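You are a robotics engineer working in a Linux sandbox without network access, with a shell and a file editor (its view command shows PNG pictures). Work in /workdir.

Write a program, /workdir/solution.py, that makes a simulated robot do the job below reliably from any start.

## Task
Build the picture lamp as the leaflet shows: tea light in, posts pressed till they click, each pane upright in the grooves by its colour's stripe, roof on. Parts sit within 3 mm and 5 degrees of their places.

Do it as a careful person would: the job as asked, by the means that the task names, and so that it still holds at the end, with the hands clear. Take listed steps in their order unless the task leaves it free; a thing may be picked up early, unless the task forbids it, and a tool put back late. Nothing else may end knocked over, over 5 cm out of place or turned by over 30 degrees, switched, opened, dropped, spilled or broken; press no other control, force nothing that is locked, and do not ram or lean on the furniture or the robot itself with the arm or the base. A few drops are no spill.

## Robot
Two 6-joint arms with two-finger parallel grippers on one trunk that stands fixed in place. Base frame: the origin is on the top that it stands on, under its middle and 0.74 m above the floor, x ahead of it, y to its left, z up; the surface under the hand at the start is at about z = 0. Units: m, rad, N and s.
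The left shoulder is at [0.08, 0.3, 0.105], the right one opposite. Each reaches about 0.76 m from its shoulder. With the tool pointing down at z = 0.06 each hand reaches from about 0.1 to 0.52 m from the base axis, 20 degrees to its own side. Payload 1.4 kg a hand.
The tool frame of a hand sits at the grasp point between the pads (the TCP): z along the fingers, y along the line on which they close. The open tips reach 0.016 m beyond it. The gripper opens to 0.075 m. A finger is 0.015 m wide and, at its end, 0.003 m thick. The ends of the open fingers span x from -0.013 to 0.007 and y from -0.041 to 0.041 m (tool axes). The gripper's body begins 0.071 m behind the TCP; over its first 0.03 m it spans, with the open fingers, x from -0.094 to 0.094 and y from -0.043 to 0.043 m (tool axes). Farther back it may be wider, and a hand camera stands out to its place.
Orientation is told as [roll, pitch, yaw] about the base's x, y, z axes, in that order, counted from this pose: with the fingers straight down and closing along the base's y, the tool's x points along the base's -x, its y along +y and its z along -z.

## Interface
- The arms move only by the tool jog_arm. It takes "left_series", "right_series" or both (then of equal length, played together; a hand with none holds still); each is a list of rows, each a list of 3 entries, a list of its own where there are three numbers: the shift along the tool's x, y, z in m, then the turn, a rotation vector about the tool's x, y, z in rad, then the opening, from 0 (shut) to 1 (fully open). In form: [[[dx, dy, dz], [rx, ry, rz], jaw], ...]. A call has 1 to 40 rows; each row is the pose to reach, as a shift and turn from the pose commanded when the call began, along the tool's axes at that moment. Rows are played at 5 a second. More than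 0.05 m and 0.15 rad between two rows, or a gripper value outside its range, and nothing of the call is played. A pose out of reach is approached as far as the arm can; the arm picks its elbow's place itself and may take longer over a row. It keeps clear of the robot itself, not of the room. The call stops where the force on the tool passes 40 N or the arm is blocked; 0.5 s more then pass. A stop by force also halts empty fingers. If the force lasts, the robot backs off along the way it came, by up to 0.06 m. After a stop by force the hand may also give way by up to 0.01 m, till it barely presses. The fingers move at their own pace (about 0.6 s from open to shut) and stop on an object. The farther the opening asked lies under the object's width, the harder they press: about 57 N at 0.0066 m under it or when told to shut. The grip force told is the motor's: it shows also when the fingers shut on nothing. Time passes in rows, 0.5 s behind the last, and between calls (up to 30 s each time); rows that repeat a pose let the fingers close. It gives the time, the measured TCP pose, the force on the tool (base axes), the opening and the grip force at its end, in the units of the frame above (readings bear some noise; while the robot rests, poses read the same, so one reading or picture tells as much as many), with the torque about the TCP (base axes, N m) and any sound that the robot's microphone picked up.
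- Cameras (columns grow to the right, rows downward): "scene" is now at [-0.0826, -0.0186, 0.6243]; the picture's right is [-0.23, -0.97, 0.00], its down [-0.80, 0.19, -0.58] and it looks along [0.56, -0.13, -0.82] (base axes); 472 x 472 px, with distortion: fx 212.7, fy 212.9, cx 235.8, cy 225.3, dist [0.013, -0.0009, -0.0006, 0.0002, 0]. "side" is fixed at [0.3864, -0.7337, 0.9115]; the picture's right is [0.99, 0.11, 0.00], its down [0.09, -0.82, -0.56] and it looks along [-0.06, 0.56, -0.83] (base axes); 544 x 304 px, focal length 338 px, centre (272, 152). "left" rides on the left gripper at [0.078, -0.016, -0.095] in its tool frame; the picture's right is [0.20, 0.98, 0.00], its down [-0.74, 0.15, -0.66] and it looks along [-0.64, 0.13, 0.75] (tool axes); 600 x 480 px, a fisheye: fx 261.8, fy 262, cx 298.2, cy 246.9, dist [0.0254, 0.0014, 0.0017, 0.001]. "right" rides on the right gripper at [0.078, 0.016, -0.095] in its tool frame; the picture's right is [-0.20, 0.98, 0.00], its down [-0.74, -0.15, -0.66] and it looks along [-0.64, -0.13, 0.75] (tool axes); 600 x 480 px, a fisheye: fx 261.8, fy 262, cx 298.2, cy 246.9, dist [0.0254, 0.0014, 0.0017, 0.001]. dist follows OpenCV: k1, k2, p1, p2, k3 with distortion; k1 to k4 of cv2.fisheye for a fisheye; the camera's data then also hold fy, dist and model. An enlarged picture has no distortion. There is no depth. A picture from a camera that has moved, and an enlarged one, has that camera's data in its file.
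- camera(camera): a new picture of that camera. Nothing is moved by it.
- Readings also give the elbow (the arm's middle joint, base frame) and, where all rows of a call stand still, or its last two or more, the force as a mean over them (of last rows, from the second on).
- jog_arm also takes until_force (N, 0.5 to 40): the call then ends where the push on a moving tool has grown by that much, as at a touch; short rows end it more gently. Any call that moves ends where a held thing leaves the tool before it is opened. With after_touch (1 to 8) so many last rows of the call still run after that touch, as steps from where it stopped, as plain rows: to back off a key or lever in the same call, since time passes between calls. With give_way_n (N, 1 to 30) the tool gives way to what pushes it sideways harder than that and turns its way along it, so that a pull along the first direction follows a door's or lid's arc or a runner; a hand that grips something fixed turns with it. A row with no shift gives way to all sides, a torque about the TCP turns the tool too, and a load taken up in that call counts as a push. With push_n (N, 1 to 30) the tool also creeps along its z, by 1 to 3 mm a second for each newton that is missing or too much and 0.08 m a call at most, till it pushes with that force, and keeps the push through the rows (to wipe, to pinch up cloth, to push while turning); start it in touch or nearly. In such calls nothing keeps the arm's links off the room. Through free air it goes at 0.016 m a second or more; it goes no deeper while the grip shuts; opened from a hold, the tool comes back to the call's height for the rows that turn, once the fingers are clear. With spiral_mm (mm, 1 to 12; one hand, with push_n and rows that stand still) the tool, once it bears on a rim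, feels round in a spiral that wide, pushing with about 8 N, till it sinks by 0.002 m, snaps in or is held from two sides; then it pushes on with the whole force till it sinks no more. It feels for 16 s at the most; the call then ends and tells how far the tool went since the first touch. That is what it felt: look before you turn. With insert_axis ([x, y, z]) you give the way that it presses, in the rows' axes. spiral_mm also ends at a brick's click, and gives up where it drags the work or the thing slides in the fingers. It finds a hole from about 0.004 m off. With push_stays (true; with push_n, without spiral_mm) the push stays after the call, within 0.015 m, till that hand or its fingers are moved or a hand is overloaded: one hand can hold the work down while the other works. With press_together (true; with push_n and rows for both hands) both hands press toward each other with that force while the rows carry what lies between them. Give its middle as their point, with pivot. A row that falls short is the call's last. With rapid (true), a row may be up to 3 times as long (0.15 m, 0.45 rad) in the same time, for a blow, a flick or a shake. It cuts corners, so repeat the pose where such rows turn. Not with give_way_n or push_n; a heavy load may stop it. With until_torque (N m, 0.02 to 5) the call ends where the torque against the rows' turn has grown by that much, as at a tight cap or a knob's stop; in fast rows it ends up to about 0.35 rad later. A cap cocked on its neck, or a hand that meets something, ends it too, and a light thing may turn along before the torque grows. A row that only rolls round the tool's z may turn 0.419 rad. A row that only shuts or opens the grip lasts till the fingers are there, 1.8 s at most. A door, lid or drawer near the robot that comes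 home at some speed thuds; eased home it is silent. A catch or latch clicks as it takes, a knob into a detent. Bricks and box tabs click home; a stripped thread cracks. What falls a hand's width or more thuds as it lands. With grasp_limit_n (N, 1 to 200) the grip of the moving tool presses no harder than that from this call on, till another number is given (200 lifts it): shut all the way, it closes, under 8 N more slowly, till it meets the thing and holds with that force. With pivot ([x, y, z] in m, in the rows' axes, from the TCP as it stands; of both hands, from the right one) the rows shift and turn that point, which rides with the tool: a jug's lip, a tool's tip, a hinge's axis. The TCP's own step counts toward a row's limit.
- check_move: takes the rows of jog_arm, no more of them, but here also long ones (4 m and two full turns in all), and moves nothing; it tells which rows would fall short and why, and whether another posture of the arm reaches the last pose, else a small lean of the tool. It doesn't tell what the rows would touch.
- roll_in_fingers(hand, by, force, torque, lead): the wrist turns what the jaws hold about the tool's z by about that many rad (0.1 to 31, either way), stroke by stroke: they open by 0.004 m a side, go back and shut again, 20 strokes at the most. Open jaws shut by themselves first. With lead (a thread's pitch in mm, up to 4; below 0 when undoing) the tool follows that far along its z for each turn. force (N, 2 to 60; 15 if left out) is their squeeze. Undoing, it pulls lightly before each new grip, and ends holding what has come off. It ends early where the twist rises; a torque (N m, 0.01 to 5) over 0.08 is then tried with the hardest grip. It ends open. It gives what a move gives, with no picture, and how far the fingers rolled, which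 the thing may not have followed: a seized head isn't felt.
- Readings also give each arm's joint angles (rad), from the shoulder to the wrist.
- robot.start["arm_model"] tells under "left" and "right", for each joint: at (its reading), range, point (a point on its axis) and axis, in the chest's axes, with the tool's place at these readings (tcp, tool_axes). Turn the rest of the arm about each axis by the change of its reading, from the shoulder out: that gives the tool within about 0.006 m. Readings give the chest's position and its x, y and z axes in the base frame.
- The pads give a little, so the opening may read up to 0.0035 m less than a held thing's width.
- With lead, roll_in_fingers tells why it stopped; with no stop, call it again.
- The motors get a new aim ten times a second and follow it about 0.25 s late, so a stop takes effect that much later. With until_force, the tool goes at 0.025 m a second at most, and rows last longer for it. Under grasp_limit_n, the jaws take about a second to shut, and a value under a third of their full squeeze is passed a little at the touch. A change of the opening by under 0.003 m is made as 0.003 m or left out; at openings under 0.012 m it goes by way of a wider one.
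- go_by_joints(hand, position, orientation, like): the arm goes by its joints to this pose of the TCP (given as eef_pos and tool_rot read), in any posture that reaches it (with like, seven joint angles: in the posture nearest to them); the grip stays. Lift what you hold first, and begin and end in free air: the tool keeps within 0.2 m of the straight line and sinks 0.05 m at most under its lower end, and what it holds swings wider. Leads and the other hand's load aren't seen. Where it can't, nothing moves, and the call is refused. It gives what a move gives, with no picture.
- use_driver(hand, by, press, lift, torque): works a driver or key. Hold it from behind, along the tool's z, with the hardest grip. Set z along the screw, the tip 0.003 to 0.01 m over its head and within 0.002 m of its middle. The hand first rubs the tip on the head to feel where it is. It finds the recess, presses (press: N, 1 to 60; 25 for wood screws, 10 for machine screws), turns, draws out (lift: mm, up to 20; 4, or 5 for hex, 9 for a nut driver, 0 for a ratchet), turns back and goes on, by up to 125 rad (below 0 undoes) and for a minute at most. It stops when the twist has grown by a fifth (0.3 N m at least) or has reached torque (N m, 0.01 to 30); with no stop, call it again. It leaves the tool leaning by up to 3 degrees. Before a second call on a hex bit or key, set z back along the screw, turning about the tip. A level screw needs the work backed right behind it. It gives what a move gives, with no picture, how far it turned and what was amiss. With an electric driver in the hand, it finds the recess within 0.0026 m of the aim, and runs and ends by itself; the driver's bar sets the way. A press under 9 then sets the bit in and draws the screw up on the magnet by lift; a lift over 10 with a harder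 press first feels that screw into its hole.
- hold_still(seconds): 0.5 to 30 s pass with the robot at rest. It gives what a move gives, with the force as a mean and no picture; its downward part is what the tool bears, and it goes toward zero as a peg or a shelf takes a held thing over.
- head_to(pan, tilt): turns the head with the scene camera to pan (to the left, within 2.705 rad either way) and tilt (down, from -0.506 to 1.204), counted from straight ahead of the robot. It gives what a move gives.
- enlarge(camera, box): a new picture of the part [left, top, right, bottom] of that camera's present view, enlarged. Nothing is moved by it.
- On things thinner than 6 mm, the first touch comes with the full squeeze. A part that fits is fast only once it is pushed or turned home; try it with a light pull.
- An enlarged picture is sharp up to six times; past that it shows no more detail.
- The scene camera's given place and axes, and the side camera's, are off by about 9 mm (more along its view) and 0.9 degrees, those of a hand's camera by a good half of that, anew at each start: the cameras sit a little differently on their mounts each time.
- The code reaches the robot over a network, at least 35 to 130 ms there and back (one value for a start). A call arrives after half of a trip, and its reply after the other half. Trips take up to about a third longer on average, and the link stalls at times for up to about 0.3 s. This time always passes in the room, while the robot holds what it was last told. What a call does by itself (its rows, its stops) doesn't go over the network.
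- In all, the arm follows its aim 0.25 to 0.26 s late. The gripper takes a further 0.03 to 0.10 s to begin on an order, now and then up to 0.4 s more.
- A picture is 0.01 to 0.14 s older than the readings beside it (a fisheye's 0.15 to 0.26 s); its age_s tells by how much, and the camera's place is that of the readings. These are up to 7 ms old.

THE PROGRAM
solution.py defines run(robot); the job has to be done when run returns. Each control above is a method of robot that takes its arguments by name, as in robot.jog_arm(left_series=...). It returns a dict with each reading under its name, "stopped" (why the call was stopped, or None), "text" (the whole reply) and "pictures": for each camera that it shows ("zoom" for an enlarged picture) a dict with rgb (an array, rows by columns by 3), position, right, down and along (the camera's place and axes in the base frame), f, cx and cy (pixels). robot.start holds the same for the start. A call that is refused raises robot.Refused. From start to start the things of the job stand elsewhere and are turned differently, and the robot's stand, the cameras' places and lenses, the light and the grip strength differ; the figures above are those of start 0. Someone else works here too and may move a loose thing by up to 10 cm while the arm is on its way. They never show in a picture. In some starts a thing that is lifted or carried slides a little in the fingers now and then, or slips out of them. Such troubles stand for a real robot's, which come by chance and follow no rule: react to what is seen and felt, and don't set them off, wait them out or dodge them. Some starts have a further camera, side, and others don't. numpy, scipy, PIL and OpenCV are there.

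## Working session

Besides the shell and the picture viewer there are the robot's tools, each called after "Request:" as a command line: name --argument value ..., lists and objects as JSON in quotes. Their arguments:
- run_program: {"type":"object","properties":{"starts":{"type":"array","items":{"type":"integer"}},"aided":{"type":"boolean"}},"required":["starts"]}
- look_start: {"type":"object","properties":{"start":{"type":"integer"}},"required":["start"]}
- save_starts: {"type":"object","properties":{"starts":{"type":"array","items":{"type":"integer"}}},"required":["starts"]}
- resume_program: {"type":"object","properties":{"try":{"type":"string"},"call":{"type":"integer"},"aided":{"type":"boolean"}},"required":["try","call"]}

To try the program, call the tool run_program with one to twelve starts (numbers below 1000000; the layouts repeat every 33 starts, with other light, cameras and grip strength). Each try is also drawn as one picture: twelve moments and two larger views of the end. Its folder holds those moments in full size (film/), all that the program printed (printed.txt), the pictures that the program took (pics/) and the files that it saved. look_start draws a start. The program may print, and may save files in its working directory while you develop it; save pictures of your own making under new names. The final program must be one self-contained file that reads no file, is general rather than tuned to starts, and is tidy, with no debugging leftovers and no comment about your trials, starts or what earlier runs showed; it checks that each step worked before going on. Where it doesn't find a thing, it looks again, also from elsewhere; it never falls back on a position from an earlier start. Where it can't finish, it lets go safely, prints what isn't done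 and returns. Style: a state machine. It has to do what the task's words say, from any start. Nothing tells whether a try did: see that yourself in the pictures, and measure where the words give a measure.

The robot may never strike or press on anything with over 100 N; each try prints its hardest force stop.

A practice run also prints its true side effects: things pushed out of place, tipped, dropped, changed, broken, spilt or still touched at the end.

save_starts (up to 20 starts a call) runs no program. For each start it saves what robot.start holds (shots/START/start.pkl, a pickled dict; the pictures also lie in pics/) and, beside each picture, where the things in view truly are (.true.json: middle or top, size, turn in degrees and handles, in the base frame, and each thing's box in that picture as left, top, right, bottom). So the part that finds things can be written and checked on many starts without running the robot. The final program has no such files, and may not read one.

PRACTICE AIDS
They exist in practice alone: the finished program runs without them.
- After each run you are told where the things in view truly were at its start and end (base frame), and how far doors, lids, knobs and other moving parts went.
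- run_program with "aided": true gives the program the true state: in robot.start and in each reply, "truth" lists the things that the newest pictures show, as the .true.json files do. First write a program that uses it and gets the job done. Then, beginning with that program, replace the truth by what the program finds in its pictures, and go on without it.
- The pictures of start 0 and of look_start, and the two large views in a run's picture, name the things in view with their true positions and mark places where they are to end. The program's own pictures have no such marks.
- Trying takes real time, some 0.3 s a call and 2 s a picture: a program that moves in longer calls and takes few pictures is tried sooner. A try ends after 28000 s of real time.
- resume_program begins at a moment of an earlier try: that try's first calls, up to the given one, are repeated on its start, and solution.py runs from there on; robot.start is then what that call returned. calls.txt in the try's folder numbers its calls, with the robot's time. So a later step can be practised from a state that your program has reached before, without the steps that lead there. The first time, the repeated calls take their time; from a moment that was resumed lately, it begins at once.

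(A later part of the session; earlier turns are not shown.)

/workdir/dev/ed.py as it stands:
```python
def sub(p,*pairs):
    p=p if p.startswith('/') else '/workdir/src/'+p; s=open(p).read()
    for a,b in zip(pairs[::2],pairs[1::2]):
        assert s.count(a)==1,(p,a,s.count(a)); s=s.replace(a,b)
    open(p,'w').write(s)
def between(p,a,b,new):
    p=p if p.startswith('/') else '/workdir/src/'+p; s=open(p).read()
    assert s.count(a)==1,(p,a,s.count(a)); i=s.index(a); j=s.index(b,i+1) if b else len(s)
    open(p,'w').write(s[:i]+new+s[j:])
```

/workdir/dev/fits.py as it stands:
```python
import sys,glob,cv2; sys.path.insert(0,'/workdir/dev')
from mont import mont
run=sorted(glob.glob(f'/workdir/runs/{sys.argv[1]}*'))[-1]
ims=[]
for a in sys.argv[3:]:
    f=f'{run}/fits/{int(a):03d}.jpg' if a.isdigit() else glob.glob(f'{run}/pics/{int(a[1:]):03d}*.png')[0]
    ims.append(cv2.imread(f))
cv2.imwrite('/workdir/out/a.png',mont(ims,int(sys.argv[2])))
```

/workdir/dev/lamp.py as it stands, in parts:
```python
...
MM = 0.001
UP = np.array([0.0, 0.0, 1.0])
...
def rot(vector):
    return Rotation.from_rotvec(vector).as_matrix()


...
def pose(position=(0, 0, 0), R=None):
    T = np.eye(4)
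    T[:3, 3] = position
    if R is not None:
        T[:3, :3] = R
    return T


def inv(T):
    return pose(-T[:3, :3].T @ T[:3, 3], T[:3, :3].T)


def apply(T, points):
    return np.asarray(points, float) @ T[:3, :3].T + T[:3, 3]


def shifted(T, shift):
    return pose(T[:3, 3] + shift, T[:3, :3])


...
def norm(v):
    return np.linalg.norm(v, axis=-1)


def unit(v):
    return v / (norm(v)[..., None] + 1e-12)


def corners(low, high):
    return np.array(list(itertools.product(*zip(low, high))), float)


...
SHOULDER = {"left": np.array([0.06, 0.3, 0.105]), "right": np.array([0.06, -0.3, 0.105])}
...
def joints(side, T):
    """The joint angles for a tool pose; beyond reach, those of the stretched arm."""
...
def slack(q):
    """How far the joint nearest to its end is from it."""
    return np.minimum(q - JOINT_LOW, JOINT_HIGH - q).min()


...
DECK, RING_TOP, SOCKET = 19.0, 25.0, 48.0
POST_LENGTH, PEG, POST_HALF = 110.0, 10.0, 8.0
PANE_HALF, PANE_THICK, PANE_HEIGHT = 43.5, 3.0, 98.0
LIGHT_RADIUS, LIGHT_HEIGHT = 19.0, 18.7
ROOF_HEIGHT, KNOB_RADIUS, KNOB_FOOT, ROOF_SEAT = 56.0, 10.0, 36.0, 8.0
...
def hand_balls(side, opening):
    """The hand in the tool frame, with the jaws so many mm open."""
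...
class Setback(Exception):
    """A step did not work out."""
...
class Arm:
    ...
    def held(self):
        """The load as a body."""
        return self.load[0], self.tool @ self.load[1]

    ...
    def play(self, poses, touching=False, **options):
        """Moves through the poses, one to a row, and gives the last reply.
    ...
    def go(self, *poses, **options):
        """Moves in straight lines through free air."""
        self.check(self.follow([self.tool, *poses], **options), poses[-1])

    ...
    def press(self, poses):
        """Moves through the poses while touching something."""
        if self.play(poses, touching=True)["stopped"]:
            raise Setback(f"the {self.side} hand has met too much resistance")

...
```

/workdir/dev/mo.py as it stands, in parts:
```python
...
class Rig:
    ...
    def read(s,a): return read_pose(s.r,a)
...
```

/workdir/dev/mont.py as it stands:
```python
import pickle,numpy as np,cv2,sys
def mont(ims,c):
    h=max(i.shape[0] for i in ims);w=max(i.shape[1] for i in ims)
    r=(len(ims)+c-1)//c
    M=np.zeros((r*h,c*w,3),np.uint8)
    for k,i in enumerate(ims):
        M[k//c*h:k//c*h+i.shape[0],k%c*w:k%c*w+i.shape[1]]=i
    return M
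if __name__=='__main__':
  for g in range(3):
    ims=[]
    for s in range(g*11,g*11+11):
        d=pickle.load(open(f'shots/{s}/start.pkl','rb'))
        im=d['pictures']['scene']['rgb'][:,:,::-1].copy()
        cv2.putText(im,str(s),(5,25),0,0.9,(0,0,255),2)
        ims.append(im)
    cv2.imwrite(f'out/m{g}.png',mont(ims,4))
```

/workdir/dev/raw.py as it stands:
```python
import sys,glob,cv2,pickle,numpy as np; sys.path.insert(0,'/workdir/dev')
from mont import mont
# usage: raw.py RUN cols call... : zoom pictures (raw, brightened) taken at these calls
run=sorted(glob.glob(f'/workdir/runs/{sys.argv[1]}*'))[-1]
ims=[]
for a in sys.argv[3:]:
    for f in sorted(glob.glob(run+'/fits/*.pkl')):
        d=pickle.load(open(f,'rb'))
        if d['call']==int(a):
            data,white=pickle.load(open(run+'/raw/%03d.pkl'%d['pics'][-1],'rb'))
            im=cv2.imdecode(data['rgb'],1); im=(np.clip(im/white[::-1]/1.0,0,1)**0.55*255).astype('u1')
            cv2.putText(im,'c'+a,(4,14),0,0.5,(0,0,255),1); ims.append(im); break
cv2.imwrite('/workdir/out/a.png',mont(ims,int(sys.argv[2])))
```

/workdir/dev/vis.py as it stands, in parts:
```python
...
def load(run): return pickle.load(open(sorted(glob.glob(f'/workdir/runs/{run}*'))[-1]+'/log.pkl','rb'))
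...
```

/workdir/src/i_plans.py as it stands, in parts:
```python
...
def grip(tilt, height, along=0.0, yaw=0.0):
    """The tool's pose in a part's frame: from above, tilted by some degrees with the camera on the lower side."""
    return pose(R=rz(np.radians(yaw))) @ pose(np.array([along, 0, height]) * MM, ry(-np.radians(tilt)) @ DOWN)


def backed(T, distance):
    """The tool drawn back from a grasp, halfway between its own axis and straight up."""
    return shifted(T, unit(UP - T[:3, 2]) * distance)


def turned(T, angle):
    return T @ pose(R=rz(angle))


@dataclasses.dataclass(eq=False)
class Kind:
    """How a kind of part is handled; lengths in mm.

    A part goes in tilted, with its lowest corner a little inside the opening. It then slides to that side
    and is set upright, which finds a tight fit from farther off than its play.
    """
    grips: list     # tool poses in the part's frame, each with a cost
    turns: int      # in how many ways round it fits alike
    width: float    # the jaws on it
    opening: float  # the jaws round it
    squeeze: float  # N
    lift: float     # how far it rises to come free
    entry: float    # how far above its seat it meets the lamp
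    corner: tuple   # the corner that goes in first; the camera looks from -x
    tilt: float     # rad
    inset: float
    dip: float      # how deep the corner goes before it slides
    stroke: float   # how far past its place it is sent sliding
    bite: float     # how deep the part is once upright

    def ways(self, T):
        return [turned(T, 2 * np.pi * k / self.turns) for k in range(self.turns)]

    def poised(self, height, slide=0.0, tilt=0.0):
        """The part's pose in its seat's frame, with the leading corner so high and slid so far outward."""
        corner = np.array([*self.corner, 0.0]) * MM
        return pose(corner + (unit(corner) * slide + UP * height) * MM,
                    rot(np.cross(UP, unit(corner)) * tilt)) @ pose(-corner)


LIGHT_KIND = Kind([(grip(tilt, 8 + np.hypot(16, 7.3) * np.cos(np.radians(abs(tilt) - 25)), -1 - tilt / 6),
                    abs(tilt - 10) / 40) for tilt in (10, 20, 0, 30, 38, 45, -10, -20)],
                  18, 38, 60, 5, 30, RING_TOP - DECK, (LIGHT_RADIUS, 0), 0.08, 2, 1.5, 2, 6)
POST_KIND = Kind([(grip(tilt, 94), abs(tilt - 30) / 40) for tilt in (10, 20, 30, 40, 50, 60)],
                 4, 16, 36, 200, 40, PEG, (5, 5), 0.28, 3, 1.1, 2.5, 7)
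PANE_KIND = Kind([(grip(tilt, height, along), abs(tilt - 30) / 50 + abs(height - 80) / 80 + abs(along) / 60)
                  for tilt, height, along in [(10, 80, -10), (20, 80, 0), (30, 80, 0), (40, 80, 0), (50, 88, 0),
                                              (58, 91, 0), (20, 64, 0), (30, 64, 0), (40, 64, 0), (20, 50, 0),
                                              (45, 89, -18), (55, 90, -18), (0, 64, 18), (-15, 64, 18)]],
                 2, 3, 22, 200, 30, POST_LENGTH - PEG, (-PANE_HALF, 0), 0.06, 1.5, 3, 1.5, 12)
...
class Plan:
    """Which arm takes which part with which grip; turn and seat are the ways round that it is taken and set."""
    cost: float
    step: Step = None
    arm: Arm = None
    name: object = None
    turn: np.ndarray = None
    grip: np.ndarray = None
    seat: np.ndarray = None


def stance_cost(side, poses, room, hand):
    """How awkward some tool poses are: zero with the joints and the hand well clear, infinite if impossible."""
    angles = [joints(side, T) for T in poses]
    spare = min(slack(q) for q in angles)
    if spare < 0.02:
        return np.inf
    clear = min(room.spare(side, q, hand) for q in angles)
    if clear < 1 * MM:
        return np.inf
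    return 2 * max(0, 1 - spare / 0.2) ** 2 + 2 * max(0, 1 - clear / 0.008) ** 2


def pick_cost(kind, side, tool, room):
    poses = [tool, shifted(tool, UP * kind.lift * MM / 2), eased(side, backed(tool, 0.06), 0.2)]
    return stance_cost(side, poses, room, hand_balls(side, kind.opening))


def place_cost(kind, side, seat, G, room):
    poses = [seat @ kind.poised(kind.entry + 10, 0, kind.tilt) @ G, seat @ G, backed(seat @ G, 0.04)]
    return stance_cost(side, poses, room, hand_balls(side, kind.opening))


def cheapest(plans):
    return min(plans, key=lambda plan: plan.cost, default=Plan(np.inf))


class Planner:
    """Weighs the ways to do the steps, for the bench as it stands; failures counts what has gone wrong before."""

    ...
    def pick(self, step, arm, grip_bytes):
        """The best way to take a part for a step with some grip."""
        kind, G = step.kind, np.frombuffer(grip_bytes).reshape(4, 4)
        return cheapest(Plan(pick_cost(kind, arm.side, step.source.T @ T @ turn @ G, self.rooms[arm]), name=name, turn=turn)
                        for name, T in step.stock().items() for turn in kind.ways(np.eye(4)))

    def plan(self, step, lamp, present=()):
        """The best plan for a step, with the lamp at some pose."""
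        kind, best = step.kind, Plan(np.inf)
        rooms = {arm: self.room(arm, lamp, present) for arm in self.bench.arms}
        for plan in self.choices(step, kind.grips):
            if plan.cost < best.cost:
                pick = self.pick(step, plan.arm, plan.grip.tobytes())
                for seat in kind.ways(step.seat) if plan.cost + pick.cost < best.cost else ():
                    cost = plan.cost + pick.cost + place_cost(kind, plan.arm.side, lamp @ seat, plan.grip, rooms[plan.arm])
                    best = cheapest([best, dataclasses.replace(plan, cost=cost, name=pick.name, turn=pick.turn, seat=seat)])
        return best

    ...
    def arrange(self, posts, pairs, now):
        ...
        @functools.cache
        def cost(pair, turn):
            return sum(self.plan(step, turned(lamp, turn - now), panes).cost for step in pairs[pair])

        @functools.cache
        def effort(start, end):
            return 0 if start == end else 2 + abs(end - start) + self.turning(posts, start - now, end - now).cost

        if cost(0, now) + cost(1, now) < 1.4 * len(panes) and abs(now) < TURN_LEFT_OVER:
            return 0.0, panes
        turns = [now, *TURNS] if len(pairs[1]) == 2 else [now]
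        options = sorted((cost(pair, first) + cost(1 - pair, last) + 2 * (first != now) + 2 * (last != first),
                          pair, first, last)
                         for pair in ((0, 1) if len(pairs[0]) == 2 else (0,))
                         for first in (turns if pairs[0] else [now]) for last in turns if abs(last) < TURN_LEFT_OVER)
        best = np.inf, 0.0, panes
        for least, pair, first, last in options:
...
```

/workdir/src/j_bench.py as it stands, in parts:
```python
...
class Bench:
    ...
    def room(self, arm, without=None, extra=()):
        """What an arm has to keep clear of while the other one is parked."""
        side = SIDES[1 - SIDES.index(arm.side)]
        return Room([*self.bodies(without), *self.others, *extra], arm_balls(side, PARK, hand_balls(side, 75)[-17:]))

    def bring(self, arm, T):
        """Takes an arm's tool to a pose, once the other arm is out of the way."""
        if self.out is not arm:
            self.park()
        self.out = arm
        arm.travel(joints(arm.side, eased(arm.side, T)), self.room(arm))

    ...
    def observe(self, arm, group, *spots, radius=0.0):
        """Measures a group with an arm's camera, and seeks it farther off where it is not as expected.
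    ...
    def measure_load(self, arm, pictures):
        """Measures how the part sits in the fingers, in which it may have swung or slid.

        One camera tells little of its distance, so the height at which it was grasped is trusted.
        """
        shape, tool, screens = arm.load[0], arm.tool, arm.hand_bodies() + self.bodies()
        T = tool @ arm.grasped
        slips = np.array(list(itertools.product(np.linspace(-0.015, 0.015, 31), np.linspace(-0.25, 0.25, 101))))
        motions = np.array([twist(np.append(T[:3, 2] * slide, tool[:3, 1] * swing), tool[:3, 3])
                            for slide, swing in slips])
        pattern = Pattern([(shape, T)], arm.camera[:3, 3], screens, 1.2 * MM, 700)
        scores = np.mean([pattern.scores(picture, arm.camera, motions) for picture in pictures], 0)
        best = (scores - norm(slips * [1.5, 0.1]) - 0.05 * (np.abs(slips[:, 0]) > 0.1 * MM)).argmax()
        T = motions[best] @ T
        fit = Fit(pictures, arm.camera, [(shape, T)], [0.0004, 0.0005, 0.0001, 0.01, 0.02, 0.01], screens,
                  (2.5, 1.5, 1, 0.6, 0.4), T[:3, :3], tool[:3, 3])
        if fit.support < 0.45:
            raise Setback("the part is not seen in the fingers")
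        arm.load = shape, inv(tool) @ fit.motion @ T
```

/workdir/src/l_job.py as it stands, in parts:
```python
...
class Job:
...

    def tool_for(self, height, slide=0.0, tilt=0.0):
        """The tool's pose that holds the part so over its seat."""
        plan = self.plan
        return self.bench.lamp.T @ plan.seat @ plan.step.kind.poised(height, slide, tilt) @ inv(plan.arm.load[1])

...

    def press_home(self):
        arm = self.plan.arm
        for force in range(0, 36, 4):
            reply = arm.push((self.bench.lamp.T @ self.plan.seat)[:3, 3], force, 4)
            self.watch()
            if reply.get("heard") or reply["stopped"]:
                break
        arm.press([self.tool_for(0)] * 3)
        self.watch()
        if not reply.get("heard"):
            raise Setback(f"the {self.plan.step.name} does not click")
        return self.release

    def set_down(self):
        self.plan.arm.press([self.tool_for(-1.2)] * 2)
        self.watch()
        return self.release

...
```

```bash
cd /workdir && for s in 22 9 32; do grep " X \|== reach\|Error\|Setback" runs/022_start$s/trace.txt | cut -c12- | sed 's/\[ */[/g; s/  */ /g; s/\. / /g; s/\.\]/]/g; s/inhand.*| / /; s/pre [^|]*|//' ; done
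```

```text
== reach post 1 right tilt 60 z 94 cost 1.05
X back 122.60662026743287 elbow [30.5 41.2 50.3 51.9 -37.6 -54.8]
X 0 BAD  touch 0 [-2.2 -3.8 8.1] F[1 -5 1] lag[0.3 0.7 0.4] tz 0.3 | slide [-0.1 -0.7 9.2] F[-1 3 -1] lag[-0.8 0.4 -4.5] | end [-0.9 -3.4 9.6]  -0.2 -2.6 -0.0]
X 1 OK  touch 2 [-1.1 -2.9 8.3] F[-1 5 0] lag[0.4 -0.3 -1.6] tz 0.0 | slide [1.4 -0.9 9.2] F[-2 1 3] lag[-1 -0 -6.4] | end [-1.9 -0.8 3.3]  -0.0 -2.4 0.0]
X 2 OK  touch 2 [-2.8 -1.1 9.5] F[0 -4 1] lag[-1.2 -2.1 -2.8] tz 0.3 | slide [0.8 -0.3 9.3] F[-2 4 1] lag[-1.3 -0.1 -5.8] | end [-1.9 -0.8 2.9]  -0.1 -2.2 0.0]
X 0 OK  touch 1 [-1.9 -1.3 9.2] F[-1 3 -0] lag[-0.2 -1.3 -2.2] tz 0.1 | slide [0.9 -1.5 9.2] F[-2 6 2] lag[-1.7 0.6 -5.3] | end [-1.9 -0.3 3.9]  -0.2 -2.1 0.1]
X 1 OK  touch 1 [-2.7 -1.5 9.4] F[0 4 1] lag[-0.7 -0.7 -2.1] tz 0.9 | slide [0.9 -1.5 9.2] F[-2 -1 4] lag[-1.3 -0.1 -5.1] | end [-1.7 -0.4 2.5]  0.0 -2.0 0.1]
X 2 BAD  touch 0 [-3.5 -1.8 8.6] F[1 -5 0] lag[-1.4 -1.2 0.1] tz 0.2 | slide [1.3 -0.6 9.3] F[-1 0 2] lag[-1.4 0.1 -3.7] | end [-2.9 -0.9 8.6]  -0.1 -1.9 0.0]
X 0 OK  touch 2 [-2.3 -1.9 9.8] F[1 0 3] lag[-0.8 -1.8 -2.5] tz 0.6 | slide [0.3 0.3 9.2] F[-1 2 4] lag[-1.2 -1.2 -5.9] | end [-1.3 0 4.4]  -0.0 -1.8 0.1]
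X 1 OK  touch 3 [-2.1 -0.6 7.7] F[-2 5 1] lag[-0.5 -1.7 -2.6] tz 0.6 | slide [1.5 -1 9.2] F[-1 0 4] lag[-0.9 -0.3 -7.4] | end [-1.9 -0.1 3 ]  -0.1 -1.7 0.1]
X 2 OK  touch 2 [-0.7 -2.3 9.2] F[-1 4 0] lag[1.1 -0.2 -2.8] tz 0.6 | slide [1.7 -1.6 9.3] F[-1 -5 5] lag[-0.9 0.1 -6.1] | end [-2.1 -0.1 4.6]  -0.0 -1.5 0.1]
X 0 OK  touch 1 [-2 -1.8 8.8] F[-2 4 0] lag[-0.2 -1.5 -0.9] tz 0.6 | slide [-0.2 0.2 9.2] F[-1 7 3] lag[-1.4 -0.6 -5.1] | end [-1.4 0 4.7]  -0.2 -1.5 0.0]
X 1 OK  touch 2 [-3 -0.9 8.1] F[-1 -0 2] lag[-0.9 -1.4 -1.9] tz 0.3 | slide [2.7 -1.2 9.1] F[-3 -2 4] lag[0.1 -0 -5.7] | end [-1.5 -0.1 4 ]  -0.0 -1.1 0.1]
X 2 BAD  touch 0 [-2.5 -0.2 7.9] F[1 -5 0] lag[-0.7 -2.4 0.7] tz 0.8 | slide [2.4 -0.7 9.3] F[-1 -1 4] lag[-1.1 0.4 -3.5] | end [-2.7 -0.6 8 ]  0.2 -1.0 0.1]
X 0 BAD  touch 0 [-3.1 0.1 9.2] F[1 -3 0] lag[-1.1 -2.4 -1.1] tz 0.1 | slide [2.4 0.5 9.1] F[-2 3 2] lag[-0.6 -1.5 -3.4] | end [-2.4 -0.1 6.2]  0.2 -0.9 0.2]
X 1 BAD  touch 1 [-2.2 -0.8 9.6] F[1 -2 1] lag[-0.3 -2 -2.2] tz 0.8 | slide [2.6 0.3 9.1] F[-4 8 2] lag[0.1 -1.3 -4.9] | end [-2.2 -0.5 6 ]  0.2 -0.7 0.1]
X 2 BAD  touch 1 [-1.5 -1.3 8.5] F[0 -4 -0] lag[-0.1 -1.3 -1.1] tz 0.3 | slide [1.4 1.4 9.2] F[-0 -3 3] lag[-1.3 -1.5 -4.8] | end [-1.8 -0.1 6.9]  0.2 -0.7 0.1]
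X 0 OK  touch 1 [-2.4 -1 9 ] F[1 -2 2] lag[-0.2 -1.5 -1.7] tz 0.3 | slide [0.1 -0.1 9.1] F[-2 -1 2] lag[-1.6 -1 -5.2] | end [-1.9 -0.2 4.8]  0.2 -0.7 0.1]
X 1 BAD  touch 0 [-2.1 0.2 8.4] F[0 -4 0] lag[-0.4 -2.5 -0.6] tz 0.8 | slide [4 1.7 9.1] F[-2 0 2] lag[0.6 -2.4 -4 ] | end [-1.6 -0 7.6]  -0.0 -0.4 0.0]
X 2 BAD  touch 1 [-1.9 -1.7 7.8] F[-0 2 -0] lag[-0.4 -1.1 -0.7] tz 0.9 | slide [1.8 0.2 9.1] F[-1 -1 3] lag[-0.5 -0.2 -4.7] | end [-2 -0.1 6.5]  0.3 -0.4 0.2]
== reach post 1 left tilt 30 z 94 cost 0.30
X back 152.92718164723436 elbow [-62.7 35.7 51.5 71.1 1.7 -24.5]
X 0 OK  touch 0 [-1.3 -0.9 8.1] F[4 -1 0] lag[1.4 -0.7 0.3] tz 0.2 | slide [0.2 0.2 8.2] F[-2 1 3] lag[-0.1 0.7 -3.4] | end [-0.5 -0.5 3.9]  0.1 0.3 0.1]
X 1 OK  touch 1 [-1.2 -0.5 7.3] F[1 -0 2] lag[1.4 -0.7 -0.5] tz -0.0 | slide [-0.4 -0.8 7.1] F[-2 2 -1] lag[-0.9 1.6 -3.3] | end [-0.5 -0.5 2 ]  0.1 0.2 -0.0]
X 2 OK  touch 2 [-2.9 -2.2 8.4] F[-1 -0 1] lag[0.1 0.9 -1.6] tz 0.3 | slide [-0.7 -0.4 5 ] F[3 0 1] lag[-0.8 2.1 -2.6] | end [-0.5 -0.4 3.2]  0.2 0.3 -0.0]
X 0 OK  touch 1 [-2 -0.9 8.8] F[-0 -0 1] lag[1 0.4 -1.4] tz -0.5 | slide [-0.5 -0.4 6.6] F[-2 1 1] lag[-0.6 1.3 -3.3] | end [-0.5 -0.4 4 ]  0.1 0.3 -0.0]
X 1 OK  touch 2 [-2.6 -0.8 8.2] F[1 -1 1] lag[0.7 -0.2 -2.1] tz 0.1 | slide [-0.6 -0.4 6.3] F[-1 1 1] lag[-0.5 1.7 -3.6] | end [-0.5 -0.4 3.2]  0.1 0.3 -0.1]
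X 2 BAD  touch 0 [-3.4 -1.7 9.6] F[2 -2 2] lag[0.6 0.6 -1 ] tz 0.2 | slide [1.8 -0.2 9.4] F[2 -0 6] lag[0 0.8 -4.3] | end [2 -0.2 10 ]  0.1 0.3 -0.1]
X 0 OK  touch 1 [-2.8 -0.4 8.9] F[-0 -0 1] lag[0.8 0.1 -1.8] tz 0.4 | slide [-0.6 -0.3 6.5] F[2 1 2] lag[-0.4 2.4 -3.2] | end [-0.5 -0.5 4.2]  0.1 0.3 -0.1]
X 1 OK  touch 1 [-2.6 -1.7 8.4] F[2 -1 2] lag[0.3 0.2 -1.3] tz -0.1 | slide [-0.4 -0.2 7.2] F[-0 1 1] lag[-1.1 1.9 -3.8] | end [-0.5 -0.5 3.5]  0.1 0.3 -0.1]
X 2 OK  touch 2 [-2.9 -0.9 8.7] F[-0 -0 3] lag[0.8 0.1 -1.5] tz 0.1 | slide [-0.5 -0.1 6.3] F[0 0 1] lag[-0.4 1.6 -3.1] | end [-0.5 -0.5 2.9]  0.1 0.4 -0.1]
X 0 OK  touch 2 [-2.6 -1.6 8.7] F[1 -1 2] lag[0 -0.1 -2.7] tz -0.4 | slide [-0.6 -0.4 6.1] F[-2 2 -1] lag[-0.9 1.9 -3.2] | end [-0.5 -0.5 2.5]  0.1 0.3 -0.1]
X 1 OK  touch 2 [-2.3 -0.7 8.3] F[-0 0 2] lag[1.2 -0.3 -1.8] tz 0.1 | slide [-0.6 -0.4 6.3] F[-2 2 1] lag[-0.9 2.6 -3.6] | end [-0.5 -0.4 2.6]  0.1 0.4 -0.1]
X 2 OK  touch 1 [-3.2 -0.7 8.5] F[2 -1 2] lag[1 0.9 -1.2] tz 0.2 | slide [-0.3 -0.1 6.6] F[0 1 1] lag[-0.5 1.4 -2.7] | end [-0.5 -0.4 3.9]  0.1 0.4 -0.1]
X 0 OK  touch 2 [-2.7 -1 8.7] F[-1 -1 1] lag[0.8 -0.3 -2.5] tz -0.3 | slide [-0.6 -0.3 6.6] F[2 0 2] lag[-0.7 2.2 -4.4] | end [-0.5 -0.4 3.3]  0.1 0.5 -0.2]
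X 1 OK  touch 1 [-2.9 -1.2 8.6] F[-2 1 1] lag[0.2 -0.3 -1.7] tz -0.3 | slide [-0.5 -1 6.9] F[-1 2 1] lag[-0.7 1.4 -3.1] | end [-0.5 -0.4 3.2]  0.1 0.6 -0.1]
X 2 OK  touch 0 [-2.6 -0.6 9.8] F[1 -2 1] lag[1 -0.3 -0.8] tz 0.0 | slide [-0.3 -0.1 7 ] F[-1 1 0] lag[-0 1.6 -1.9] | end [-0.5 -0.4 5.2]  0.2 0.6 -0.2]
X 0 OK  touch 2 [-2.4 -1.2 8 ] F[1 -1 2] lag[0.4 0.1 -2 ] tz 0.4 | slide [-0.6 -0.4 6.2] F[0 0 2] lag[-0.5 2.1 -3.5] | end [-0.4 -0.5 2.5]  0.1 0.5 -0.0]
X 1 OK  touch 2 [-3 -0.5 8.3] F[-0 -1 2] lag[0.7 0.3 -2.4] tz 0.0 | slide [-0.6 -0.4 6.6] F[-1 2 1] lag[-0.4 1.2 -3.9] | end [-0.5 -0.4 2.2]  0.1 0.5 -0.1]
X 2 OK  touch 1 [-3.1 -0.6 9.4] F[0 -2 3] lag[1.1 0.3 -1.8] tz 0.3 | slide [-0.4 -0.1 6.5] F[1 -1 1] lag[-0.5 1.8 -2.9] | end [-0.5 -0.5 3.6]  0.1 0.5 -0.1]
== reach post 4 left tilt 50 z 94 cost 0.80
X back 123.06847474090424 elbow [-44.6 36.6 54.6 59.7 -30 -56.4]
X 0 OK  touch 1 [-0.7 -4.4 8.6] F[1 1 1] lag[0.4 0.8 -1.5] tz -0.3 | slide [0.1 -0.5 7.6] F[-2 5 -0] lag[-1.1 0.6 -3.7] | end [-4 -0.1 3.6]  0.0 1.1 -0.0]
X 1 BAD  touch 0 [-0.6 -3 8.8] F[1 -2 2] lag[0.3 -0.3 -0.7] tz -0.5 | slide [1.4 -0.7 9.1] F[-0 1 2] lag[-1.2 -0.2 -3.8] | end [-0.3 -0.1 8.5]  -0.4 3.6 -0.5]
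X 2 OK  touch 2 [-3.1 -1.4 10.3] F[-0 0 2] lag[-0.5 -1.3 -3 ] tz -0.4 | slide [0.6 -1.2 8.5] F[-0 2 2] lag[-2 0.1 -5.6] | end [0.1 -0.4 4.4]  -0.4 3.7 -0.5]
X 0 OK  touch 2 [-2.3 -1.3 8.4] F[-0 6 0] lag[-0.6 -1.5 -2.1] tz -0.2 | slide [0.2 -0.3 7.4] F[-0 2 1] lag[-1.4 -0.6 -4.7] | end [0.1 -0.2 4.7]  -0.4 3.6 -0.5]
X 1 OK  touch 2 [-1.3 -1.5 8.3] F[-1 4 -0] lag[0.2 -1 -2.1] tz -0.0 | slide [1.1 -2 8.8] F[-1 3 1] lag[-0.6 0.5 -5.7] | end [-2.1 -0.3 3.3]  -0.2 2.1 -0.2]
X 2 OK  touch 2 [-0.2 -3.2 9.4] F[1 0 2] lag[-0 -0.4 -3 ] tz -0.7 | slide [0.7 -2.1 8.6] F[-1 -3 5] lag[-1.8 0.6 -5.6] | end [0.2 -0.1 4.1]  -0.4 3.7 -0.5]
X 0 OK  touch 2 [-1.1 -0.2 8.7] F[-1 7 -1] lag[0.1 -2.1 -2.3] tz -0.4 | slide [0.5 -0 8.4] F[-0 3 1] lag[-0.8 -0.9 -5.1] | end [0.2 -0.2 3.4]  -0.4 3.7 -0.5]
X 1 OK  touch 3 [-0.9 -0.6 8.5] F[-0 -0 2] lag[-0.6 -2.4 -3.3] tz -0.2 | slide [0.2 -0.5 6.7] F[-1 -1 1] lag[-1.2 -0.8 -4.8] | end [-3.4 0.3 2.1]  -0.0 1.4 -0.1]
X 2 OK  touch 2 [0.3 -4.2 9 ] F[1 -3 2] lag[0.6 0.4 -2.2] tz -0.3 | slide [1.2 -2.1 8.9] F[-0 -1 1] lag[-0.9 0.8 -5.8] | end [0.3 -0.4 4 ]  -0.4 3.8 -0.5]
X 0 OK  touch 1 [-1.6 -0.5 9 ] F[-0 4 -1] lag[-0.2 -2 -1.9] tz -0.7 | slide [0.9 -1.1 8.7] F[-2 3 1] lag[-1.7 0.3 -4.9] | end [0.2 -0.4 4.2]  -0.4 3.7 -0.6]
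X 1 OK  touch 2 [-2.6 -1.4 8.9] F[-1 0 1] lag[-1.4 -1.3 -2.8] tz -0.6 | slide [0.2 -0.4 7 ] F[-0 0 2] lag[-1.9 -0.3 -4.2] | end [-2.8 0.2 2.7]  -0.1 1.8 -0.1]
X 2 OK  touch 1 [0 -3.5 9.7] F[0 -1 1] lag[0.4 0 -1.8] tz 0.1 | slide [0.8 -0.3 8.5] F[-0 -1 1] lag[-1.1 0.1 -4.5] | end [0.3 -0.3 4.6]  -0.4 3.6 -0.5]
X 0 OK  touch 3 [-1.1 -1 8.2] F[0 3 0] lag[-0 -1.9 -2.7] tz 0.1 | slide [0.4 -0.5 6.9] F[-1 1 1] lag[-0.6 0.2 -5.3] | end [0.2 -0.4 4.2]  -0.4 3.7 -0.6]
X 1 OK  touch 3 [-2 -2 8.5] F[0 -2 2] lag[-1.3 -1.3 -3.4] tz -0.2 | slide [0.1 -0.5 6.7] F[-0 -2 3] lag[-0.9 -0.1 -4.6] | end [0.3 -0.2 3.5]  -0.4 3.7 -0.5]
X 2 BAD  touch 1 [-1.7 -0.2 9.8] F[1 -3 1] lag[-0.4 -2.5 -1.9] tz -0.1 | slide [0.6 -0 7.8] F[-1 -3 1] lag[-1.4 -0.9 -3.8] | end [0.2 -0.2 8.3]  -0.4 3.6 -0.5]
X 0 OK  touch 3 [-2.1 -1.8 8.9] F[-0 1 3] lag[-1.1 -1.2 -3.7] tz -0.6 | slide [0.2 -0.6 6.1] F[0 -1 1] lag[-1.5 -0.3 -4.4] | end [-3.2 -0.3 2.7]  0.0 1.3 -0.1]
X 1 OK  touch 0 [-0.1 -2.1 8.9] F[1 -2 1] lag[0.4 -1.1 -0.8] tz -0.6 | slide [3.2 0 9.7] F[-2 -2 2] lag[0.2 -1.3 -4.8] | end [0.3 0.2 6 ]  -0.4 3.7 -0.6]
X 2 OK  touch 3 [-2.2 -0.8 9.3] F[1 -1 1] lag[-1 -1.8 -3.8] tz -0.6 | slide [0.4 -0.2 6.9] F[-1 -1 2] lag[-1.9 -0.5 -5.3] | end [0.2 -0.3 3.1]  -0.4 3.5 -0.5]
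```

```bash
cd /workdir
python3 - <<'E'
exec(open('dev/ed.py').read())
between('i_plans.py','@dataclasses.dataclass(eq=False)\nclass Kind','@dataclasses.dataclass(eq=False)\nclass Step','''@dataclasses.dataclass(eq=False)
class Kind:
    """How a kind of part is handled; lengths in mm.

    A part goes in tilted, with its lowest corner a little inside the opening. It is wiggled toward that corner
    and then set upright, which finds a tight fit from farther off than its play. The corner is one on the
    camera's side: drawn toward the robot, a soft arm eases off its load, while pushed away it digs in.
    Places in the opening are told as how far aside and how far back they lie.
    """
    grips: list     # tool poses in the part's frame, each with a cost
    turns: int      # in how many ways round it fits alike
    width: float    # the jaws on it
    opening: float  # the jaws round it
    squeeze: float  # N
    lift: float     # how far it rises to come free
    entry: float    # how far above its seat it meets the lamp
    corner: tuple   # the corner that goes in first
    tilt: float     # rad
    inset: tuple    # where it is lowered
    dip: float      # how deep the corner goes there
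    wiggle: list    # the places that it is then sent to, each with how much deeper
    bite: float     # how deep the part is when it is set upright

    def ways(self, T):
        return [turned(T, 2 * np.pi * k / self.turns) for k in range(self.turns)]


LIGHT_KIND = Kind(
    grips=[(grip(tilt, 8 + np.hypot(16, 7.3) * np.cos(np.radians(abs(tilt) - 25)), -1 - tilt / 6), abs(tilt - 10) / 40)
           for tilt in (10, 20, 0, 30, 38, 45, -10, -20)],
    turns=18, width=38, opening=60, squeeze=5, lift=30, entry=RING_TOP - DECK, corner=(0, LIGHT_RADIUS),
    tilt=0.09, inset=(0, -2), dip=1.2, bite=5,
    wiggle=[(0, 0, 0), (0, 1.5, 0), (2, 2, 0.5), (-2, 2, 1), (1.5, 2, 1.5), (-1.5, 2, 2), (0, 1.5, 2.5)])
POST_KIND = Kind(
    grips=[(grip(tilt, 94), abs(tilt - 25) / 40 + (tilt > 45)) for tilt in (10, 20, 30, 37, 44, 51, 58)],
    turns=4, width=16, opening=36, squeeze=200, lift=40, entry=PEG, corner=(5, 5),
    tilt=0.28, inset=(-2, -3), dip=1.5, bite=6,
    wiggle=[(1, -3, 0), (5, -2, 0), (5, 0, 0), (2.5, 1.5, 0.3), (1.5, 3, 1), (5, 1, 1), (1.5, 3, 2), (2.5, 1.5, 2.5)])
PANE_KIND = Kind(
    grips=[(grip(tilt, height, along), abs(tilt - 30) / 50 + abs(height - 80) / 80 + abs(along) / 60)
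           for tilt, height, along in [(10, 80, -10), (20, 80, 0), (30, 80, 0), (40, 80, 0), (50, 88, 0), (58, 91, 0),
                                       (20, 64, 0), (30, 64, 0), (40, 64, 0), (20, 50, 0), (45, 89, -18),
                                       (55, 90, -18), (0, 64, 18), (-15, 64, 18)]],
    turns=2, width=PANE_THICK, opening=22, squeeze=200, lift=30, entry=POST_LENGTH - PEG, corner=(0, PANE_HALF),
    tilt=0.09, inset=(0, -1.5), dip=3.5, bite=14, wiggle=[(0, 0, 0), (0, 1, 0.5), (0, 1, 1.5)])
ROOF_KIND = Kind(
    grips=[(grip(tilt, 54, -2, yaw), abs(tilt - 30) / 40 + abs(yaw) / 200)
           for tilt in (10, 20, 30, 40, 50) for yaw in (0, -22, 22, 45)],
    turns=4, width=2 * KNOB_RADIUS, opening=44, squeeze=200, lift=30, entry=ROOF_SEAT, corner=(0, 61),
    tilt=0, inset=(0, 0), dip=2, bite=ROOF_SEAT, wiggle=[(0, 0, 1)])


''')
between('i_plans.py','    seat: np.ndarray = None','def pick_cost','''    seat: np.ndarray = None
    mirror: float = 1.0

    def point(self, place):
        """A place in the opening, in the seat's frame."""
        return np.array([-place[1], self.mirror * place[0], 0.0]) * MM

    @property
    def corner(self):
        return self.point(self.step.kind.corner)

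    def poised(self, height, place=(0, 0), tilt=0.0):
        """The part's pose in the lamp's frame, with its leading corner so high over a place."""
        return self.seat @ pose(self.corner + self.point(place) + UP * height * MM,
                                rot(np.cross(UP, unit(self.corner)) * tilt)) @ pose(-self.corner)


def stance_cost(side, poses, room, hand):
    """How awkward some tool poses are: zero with the joints and the hand well clear, infinite if impossible."""
    angles = [joints(side, T) for T in poses]
    spare = min(slack(q) for q in angles)
    if spare < 0.02:
        return np.inf
    clear = min(room.spare(side, q, hand) for q in angles)
    if clear < 1 * MM:
        return np.inf
    twisted, stretched = 0.2 * angles[0][4] ** 2 + 0.05 * angles[0][5] ** 2, max(0, 1.0 - angles[0][2])
    return 2 * max(0, 1 - spare / 0.2) ** 2 + 2 * max(0, 1 - clear / 0.008) ** 2 + twisted + stretched


''')
between('i_plans.py','def place_cost','def cheapest','''def place_cost(plan, lamp, room):
    kind, side = plan.step.kind, plan.arm.side
    poses = [lamp @ plan.poised(height, kind.inset, tilt) @ plan.grip
             for height, tilt in ((0, 0), (kind.entry - kind.bite, kind.tilt), (kind.entry + 10, kind.tilt))]
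    return stance_cost(side, poses + [backed(poses[0], 0.04)], room, hand_balls(side, kind.opening))


''')
sub('i_plans.py','''                    cost = plan.cost + pick.cost + place_cost(kind, plan.arm.side, lamp @ seat, plan.grip, rooms[plan.arm])
                    best = cheapest([best, dataclasses.replace(plan, cost=cost, name=pick.name, turn=pick.turn, seat=seat)])
''','''                    mirror = np.copysign(1, apply(inv(lamp @ seat), SHOULDER[plan.arm.side])[1])
                    option = dataclasses.replace(plan, name=pick.name, turn=pick.turn, seat=seat, mirror=mirror)
                    option.cost += pick.cost + place_cost(option, lamp, rooms[plan.arm])
                    best = cheapest([best, option])
''','1.4 * len(panes)','1.6 * len(panes)')
between('l_job.py','    def tool_for','    def press_home','''    def tool_for(self, height, place=(0, 0), tilt=0.0):
        """The tool's pose that holds the part so over its seat."""
        return self.bench.lamp.T @ self.plan.poised(height, place, tilt) @ inv(self.plan.arm.load[1])

    def offset(self):
        """Where the part's leading corner is from where it belongs, in mm along the seat's axes."""
        plan = self.plan
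        return (apply(inv(self.bench.lamp.T @ plan.seat) @ plan.arm.held[1], plan.corner) - plan.corner) / MM

    def watch(self, radius=0.0):
        """Looks at the lamp and the held part, and gives the offset."""
        plan, bench = self.plan, self.bench
        spot = apply(plan.arm.held[1], plan.corner + corners([-0.022, -0.022, -0.01], [0.022, 0.022, 0.03]))
        bench.measure_load(plan.arm, bench.observe(plan.arm, bench.lamp, spot, radius=radius))
        return self.offset()

    def sink(self, height, place, tilt, extra):
        """Lowers the part to a height or till it rests; gives the extra way that the joints' friction called for."""
        for _ in range(4):
            self.plan.arm.press([self.tool_for(height - extra, place, tilt)] * 2)
            above = self.offset()[2] - height
            if above < 0.7 or self.plan.arm.force[2] > 6:
                break
            extra += min(above, 1.2)
        return extra

    def carry(self):
        arm, kind = self.plan.arm, self.plan.step.kind
        self.bench.bring(arm, self.tool_for(kind.entry + 40, kind.inset, kind.tilt))
        self.watch(radius=0.04)
        return self.line_up

    def line_up(self):
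        plan, kind = self.plan, self.plan.step.kind
        for attempt, height in enumerate((9, 3, 2, 2)):
            plan.arm.go(self.tool_for(kind.entry + height, kind.inset, kind.tilt), speed=0.015)
            if norm((self.watch() - plan.point(kind.inset) / MM)[:2]) < 1.8 and attempt > 0:
                break
        return self.enter

    def enter(self):
        arm, kind = self.plan.arm, self.plan.step.kind
        low, deep, last = kind.entry - kind.dip, kind.entry - kind.bite, np.array(kind.wiggle[-1])
        extra = self.sink(low, kind.inset, kind.tilt, 0.3)
        self.watch()
        arm.press([self.tool_for(low - extra - more, place, kind.tilt) for *place, more in kind.wiggle])
        extra = self.sink(low - last[2], last[:2], kind.tilt, extra)
        self.watch()
        arm.press([self.tool_for(deep - extra + (low - last[2] - deep) * share, last[:2] * share, kind.tilt * share)
                   for share in (0.85, 0.7, 0.5, 0.3, 0.1, 0)])
        self.sink(deep, (0, 0), 0, extra)
        return self.lower if self.watch()[2] < deep + 0.45 * kind.bite else self.withdraw

    def withdraw(self):
        arm, kind = self.plan.arm, self.plan.step.kind
        self.tries += 1
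        arm.press([arm.tool] + [shifted(arm.tool, UP * rise * MM) for rise in np.linspace(4, kind.bite + 8, 4)])
        if self.tries > 4:
            raise Setback(f"the {self.plan.step.name} does not go in")
        self.watch()
        return self.line_up

    def lower(self):
        arm, kind = self.plan.arm, self.plan.step.kind
        height = kind.entry - kind.bite
        while height > 0:
            start, height = height, max(height - 30, 0)
            arm.press([self.tool_for(at) for at in np.linspace(start, height, 7)[1:]] + [self.tool_for(height)])
            if self.watch()[2] > height + 5:
                raise Setback(f"the {self.plan.step.name} sticks")
        return self.press_home if kind is POST_KIND else self.set_down

''')
sub('l_job.py','''        self.plan.arm.press([self.tool_for(-1.2)] * 2)
''','''        self.sink(0, (0, 0), 0, 1)
''')
sub('j_bench.py','[1.5, 0.1]','[1.5, 0.6]','[0.0004, 0.0005, 0.0001, 0.01, 0.02, 0.01]','[0.00015, 0.0003, 0.00007, 0.005, 0.003, 0.005]')
E
python3 dev/build.py && (python3 dev/plan_all.py $(seq 0 2 32) > out/p0.txt & python3 dev/plan_all.py $(seq 1 2 31) > out/p1.txt; wait; sort -n out/p0.txt out/p1.txt)
```

```text
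 0 T:r10/0.3 P:r20/0.1 P:r20/0.1 P:r20/0.2 P:r20/0.2 y:r30/0.1 b:r30/0.1 TURN-24(r0.1) g:r40z64/1.1 r:r30z64/0.7 R:r30/0.1 2s
 1 T:l10/0.3 P:l20/0.1 P:l20/0.1 P:l20/0.1 P:l20/0.2 b:r30/0.3 y:r30/0.0 TURN-24(r0.1) r:l20/1.9 g:r40z64/0.9 R:l30/0.3 2s
 2 T:l20/1.7 P:l20/0.1 P:l20/0.1 P:l20/0.1 P:l20/0.1 r:l30/0.1 g:l30/0.1 TURN-24(l0.1) y:l30/0.2 b:l30/0.1 R:l30/0.1 3s
 3 T:l10/0.3 P:l30/0.2 P:l20/0.2 P:l20/0.2 P:l10/0.4 b:r50z88/1.0 y:r30z64/0.3 TURN-24(r0.2) r:r50z88/0.7 g:r40/0.4 R:l30/0.3 2s
 4 T:r20/0.6 P:r44/0.5 P:r37/0.3 P:r30/0.1 P:r37/0.3 b:l50z88/0.9 y:l30z64/0.3 r:r30/0.4 g:r40/0.3 R:r50/0.7 1s
 5 T:l10/0.3 P:l20/0.2 P:l20/0.2 P:l20/0.2 P:l20/0.3 g:r50z88/1.1 r:l30z64/1.0 b:l30/0.1 y:l30/0.1 R:l30/0.1 1s
 6 T:r10/0.3 P:r20/0.1 P:r20/0.1 P:r30/0.1 P:r30/0.2 y:r30/0.1 b:r30/0.1 TURN-24(r0.1) g:r30z64/0.4 r:r30/0.2 R:r40/0.3 2s
 7 T:l10/0.3 P:l30/0.1 P:l30/0.1 P:l20/0.1 P:l20/0.1 y:l30/0.0 b:l30/0.0 r:r20/0.6 g:r30/0.1 R:l30/0.3 1s
 8 T:r10/0.3 P:r30/0.3 P:r20/0.2 P:r20/0.2 P:r37/0.4 TURN+24(r0.1) y:l58z91/2.7 b:l45z89/1.9 r:r30/0.5 g:r30/0.2 R:r50/0.7 2s
 9 T:r10/0.3 P:r20/0.1 P:r30/0.1 P:l20/0.4 P:l20/0.2 r:r30/0.5 g:r30/0.2 TURN-24(r0.1) y:r30z64/0.6 b:r30z64/0.4 R:r30/0.3 2s
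10 T:l10/0.3 P:l20/0.1 P:l20/0.1 P:l20/0.7 P:l20/0.8 TURN-48(l0.1) b:l30/0.3 y:l30/0.1 TURN+40(l0.2) g:l30z64/0.6 r:l30/0.1 R:l30/0.0 6s
11 T:l10/0.3 P:l20/0.2 P:l20/0.2 P:l20/0.2 P:l20/0.3 r:r50z88/0.9 b:r50z88/0.7 g:r30/0.1 y:r30/0.1 R:l30/0.3 1s
12 T:l10/0.3 P:l20/0.1 P:l20/0.1 P:l20/0.2 P:l20/0.2 y:r30/0.4 b:r30/0.1 TURN+24(r0.1) r:r50z88/1.0 g:r30/0.3 R:l30/0.3 2s
13 T:l10/0.3 P:l30/0.2 P:l20/0.1 P:l20/0.2 P:l20/0.2 b:l30/0.0 r:r30/0.4 g:r30/0.1 y:l30/0.3 R:l30/0.0 1s
14 T:l10/0.3 P:l30/0.1 P:l30/0.1 P:l20/0.1 P:l20/0.1 b:r30/0.4 y:r30/0.0 TURN-24(r0.1) r:l30z64/2.8 g:r30z64/0.6 R:l30/0.4 3s
15 T:l10/0.3 P:l30/0.2 P:l20/0.1 P:l20/0.2 P:l20/0.1 g:r30/0.3 r:r30/0.0 b:l30/0.6 y:l20z64/0.6 R:l40/0.4 1s
16 T:r10/0.3 P:l30/0.4 P:l44/1.0 P:l30/0.2 P:r20/0.4 TURN+48(r0.1) y:r30/0.3 b:r30/0.2 TURN-24(r0.2) g:r30/0.2 r:r20/0.3 R:r30/0.0 7s
17 T:r10/0.3 P:r30/0.1 P:r20/0.1 P:r20/0.1 P:r37/0.3 TURN-40(r0.2) y:r30/0.2 b:r30/0.2 TURN+16(r0.2) r:r30/0.2 g:r20/0.3 R:r40/0.4 5s
18 T:r10/0.3 P:r20/0.2 P:r20/0.2 P:r20/0.2 P:r20/0.9 b:r20z50/1.1 r:r30/0.1 g:r20/0.3 y:r20z50/1.4 R:r30/0.1 1s
19 T:r10/0.3 P:r20/0.2 P:r20/0.2 P:r20/0.2 P:r20/0.2 g:r30z64/0.6 y:r30/0.3 b:r30/0.2 r:r30/0.2 R:r40/0.4 1s
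20 T:l10/0.3 P:l20/0.1 P:l20/0.1 P:l20/0.2 P:l10/0.4 r:r50z88/0.8 g:r50z88/0.6 y:l30/0.4 b:l30/0.0 R:l30/0.0 1s
21 T:l10/0.3 P:l30/0.1 P:l30/0.1 P:l20/0.2 P:l20/0.2 r:l30/0.1 b:r20/1.2 g:l30/0.4 y:r30/0.3 R:l40/0.6 1s
22 T:r20/0.6 P:r44/0.6 P:r30/0.2 P:r30/0.3 P:l37/0.9 g:r40/0.7 r:r30/0.1 TURN-24(r0.2) b:r40/0.5 y:r30/0.1 R:l40/0.6 2s
23 T:l10/0.3 P:l20/0.2 P:l20/0.2 P:l20/0.2 P:l10/0.9 y:l30z64/0.4 g:l30/0.2 r:l30/0.1 b:l30z64/0.4 R:l30/0.1 1s
24 T:l10/0.3 P:l20/0.1 P:l20/0.1 P:l20/0.2 P:l20/0.1 b:r40z64/0.9 y:r58z91/1.1 g:l30/0.4 r:l30/0.0 R:l30/0.0 1s
25 T:r10/0.3 P:r30/0.1 P:r30/0.1 P:r20/0.1 P:r37/0.3 TURN-40(r0.2) y:r40/0.5 b:r30/0.1 TURN+16(r0.2) r:r30/0.1 g:r30/0.1 R:r40/0.4 5s
26 T:r10/0.3 P:r37/0.4 P:r44/0.5 P:l20/0.4 P:l20/0.1 y:r30z64/0.8 r:r30/0.2 g:r30/0.3 b:l30z64/1.6 R:l30/0.0 1s
27 T:r10/0.3 P:l20/0.5 P:l30/0.2 P:l20/0.2 P:l20/0.2 g:r30/0.5 r:r30/0.1 TURN+24(r0.1) y:r30/0.4 b:r30/0.2 R:r30/0.1 2s
28 T:l0/0.7 P:l20/0.1 P:l20/0.2 P:l20/0.5 P:l10/0.4 r:r58z91/1.0 g:r50z88/0.5 b:l30/0.4 y:l30/0.1 R:l30/0.0 1s
29 T:r10/0.3 P:r30/0.2 P:r20/0.1 P:r20/0.2 P:r20/0.2 b:l58z91/1.1 r:r30/0.6 g:r30/0.2 y:r30/0.4 R:r30/0.1 1s
30 T:r10/0.8 P:r20/0.1 P:r20/0.1 P:r20/0.2 P:r20/0.2 b:r40z64/1.2 r:r30/0.1 g:r30/0.1 y:r30z64/0.6 R:r30/0.1 1s
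31 T:r10/0.3 P:r20/0.1 P:r20/0.1 P:r20/0.2 P:r20/0.2 b:r40z64/2.3 r:r20/0.4 g:r30/0.2 y:r30z64/0.5 R:r30/0.0 1s
32 T:r10/0.3 P:l37/0.7 P:l30/0.2 P:l20/0.2 P:l20/0.2 b:l30z64/0.2 g:r30/0.4 y:l30/0.3 r:r30/0.3 R:l30/0.3 1s
```

```bash
cd /workdir && python3 dev/fits.py 020_start2 2 5 7 && python3 -c "
import cv2
im=cv2.imread('out/a.png'); cv2.imwrite('out/a.png',cv2.resize(im,None,fx=.75,fy=.75,interpolation=cv2.INTER_AREA))"
```

```text
(no output)
```

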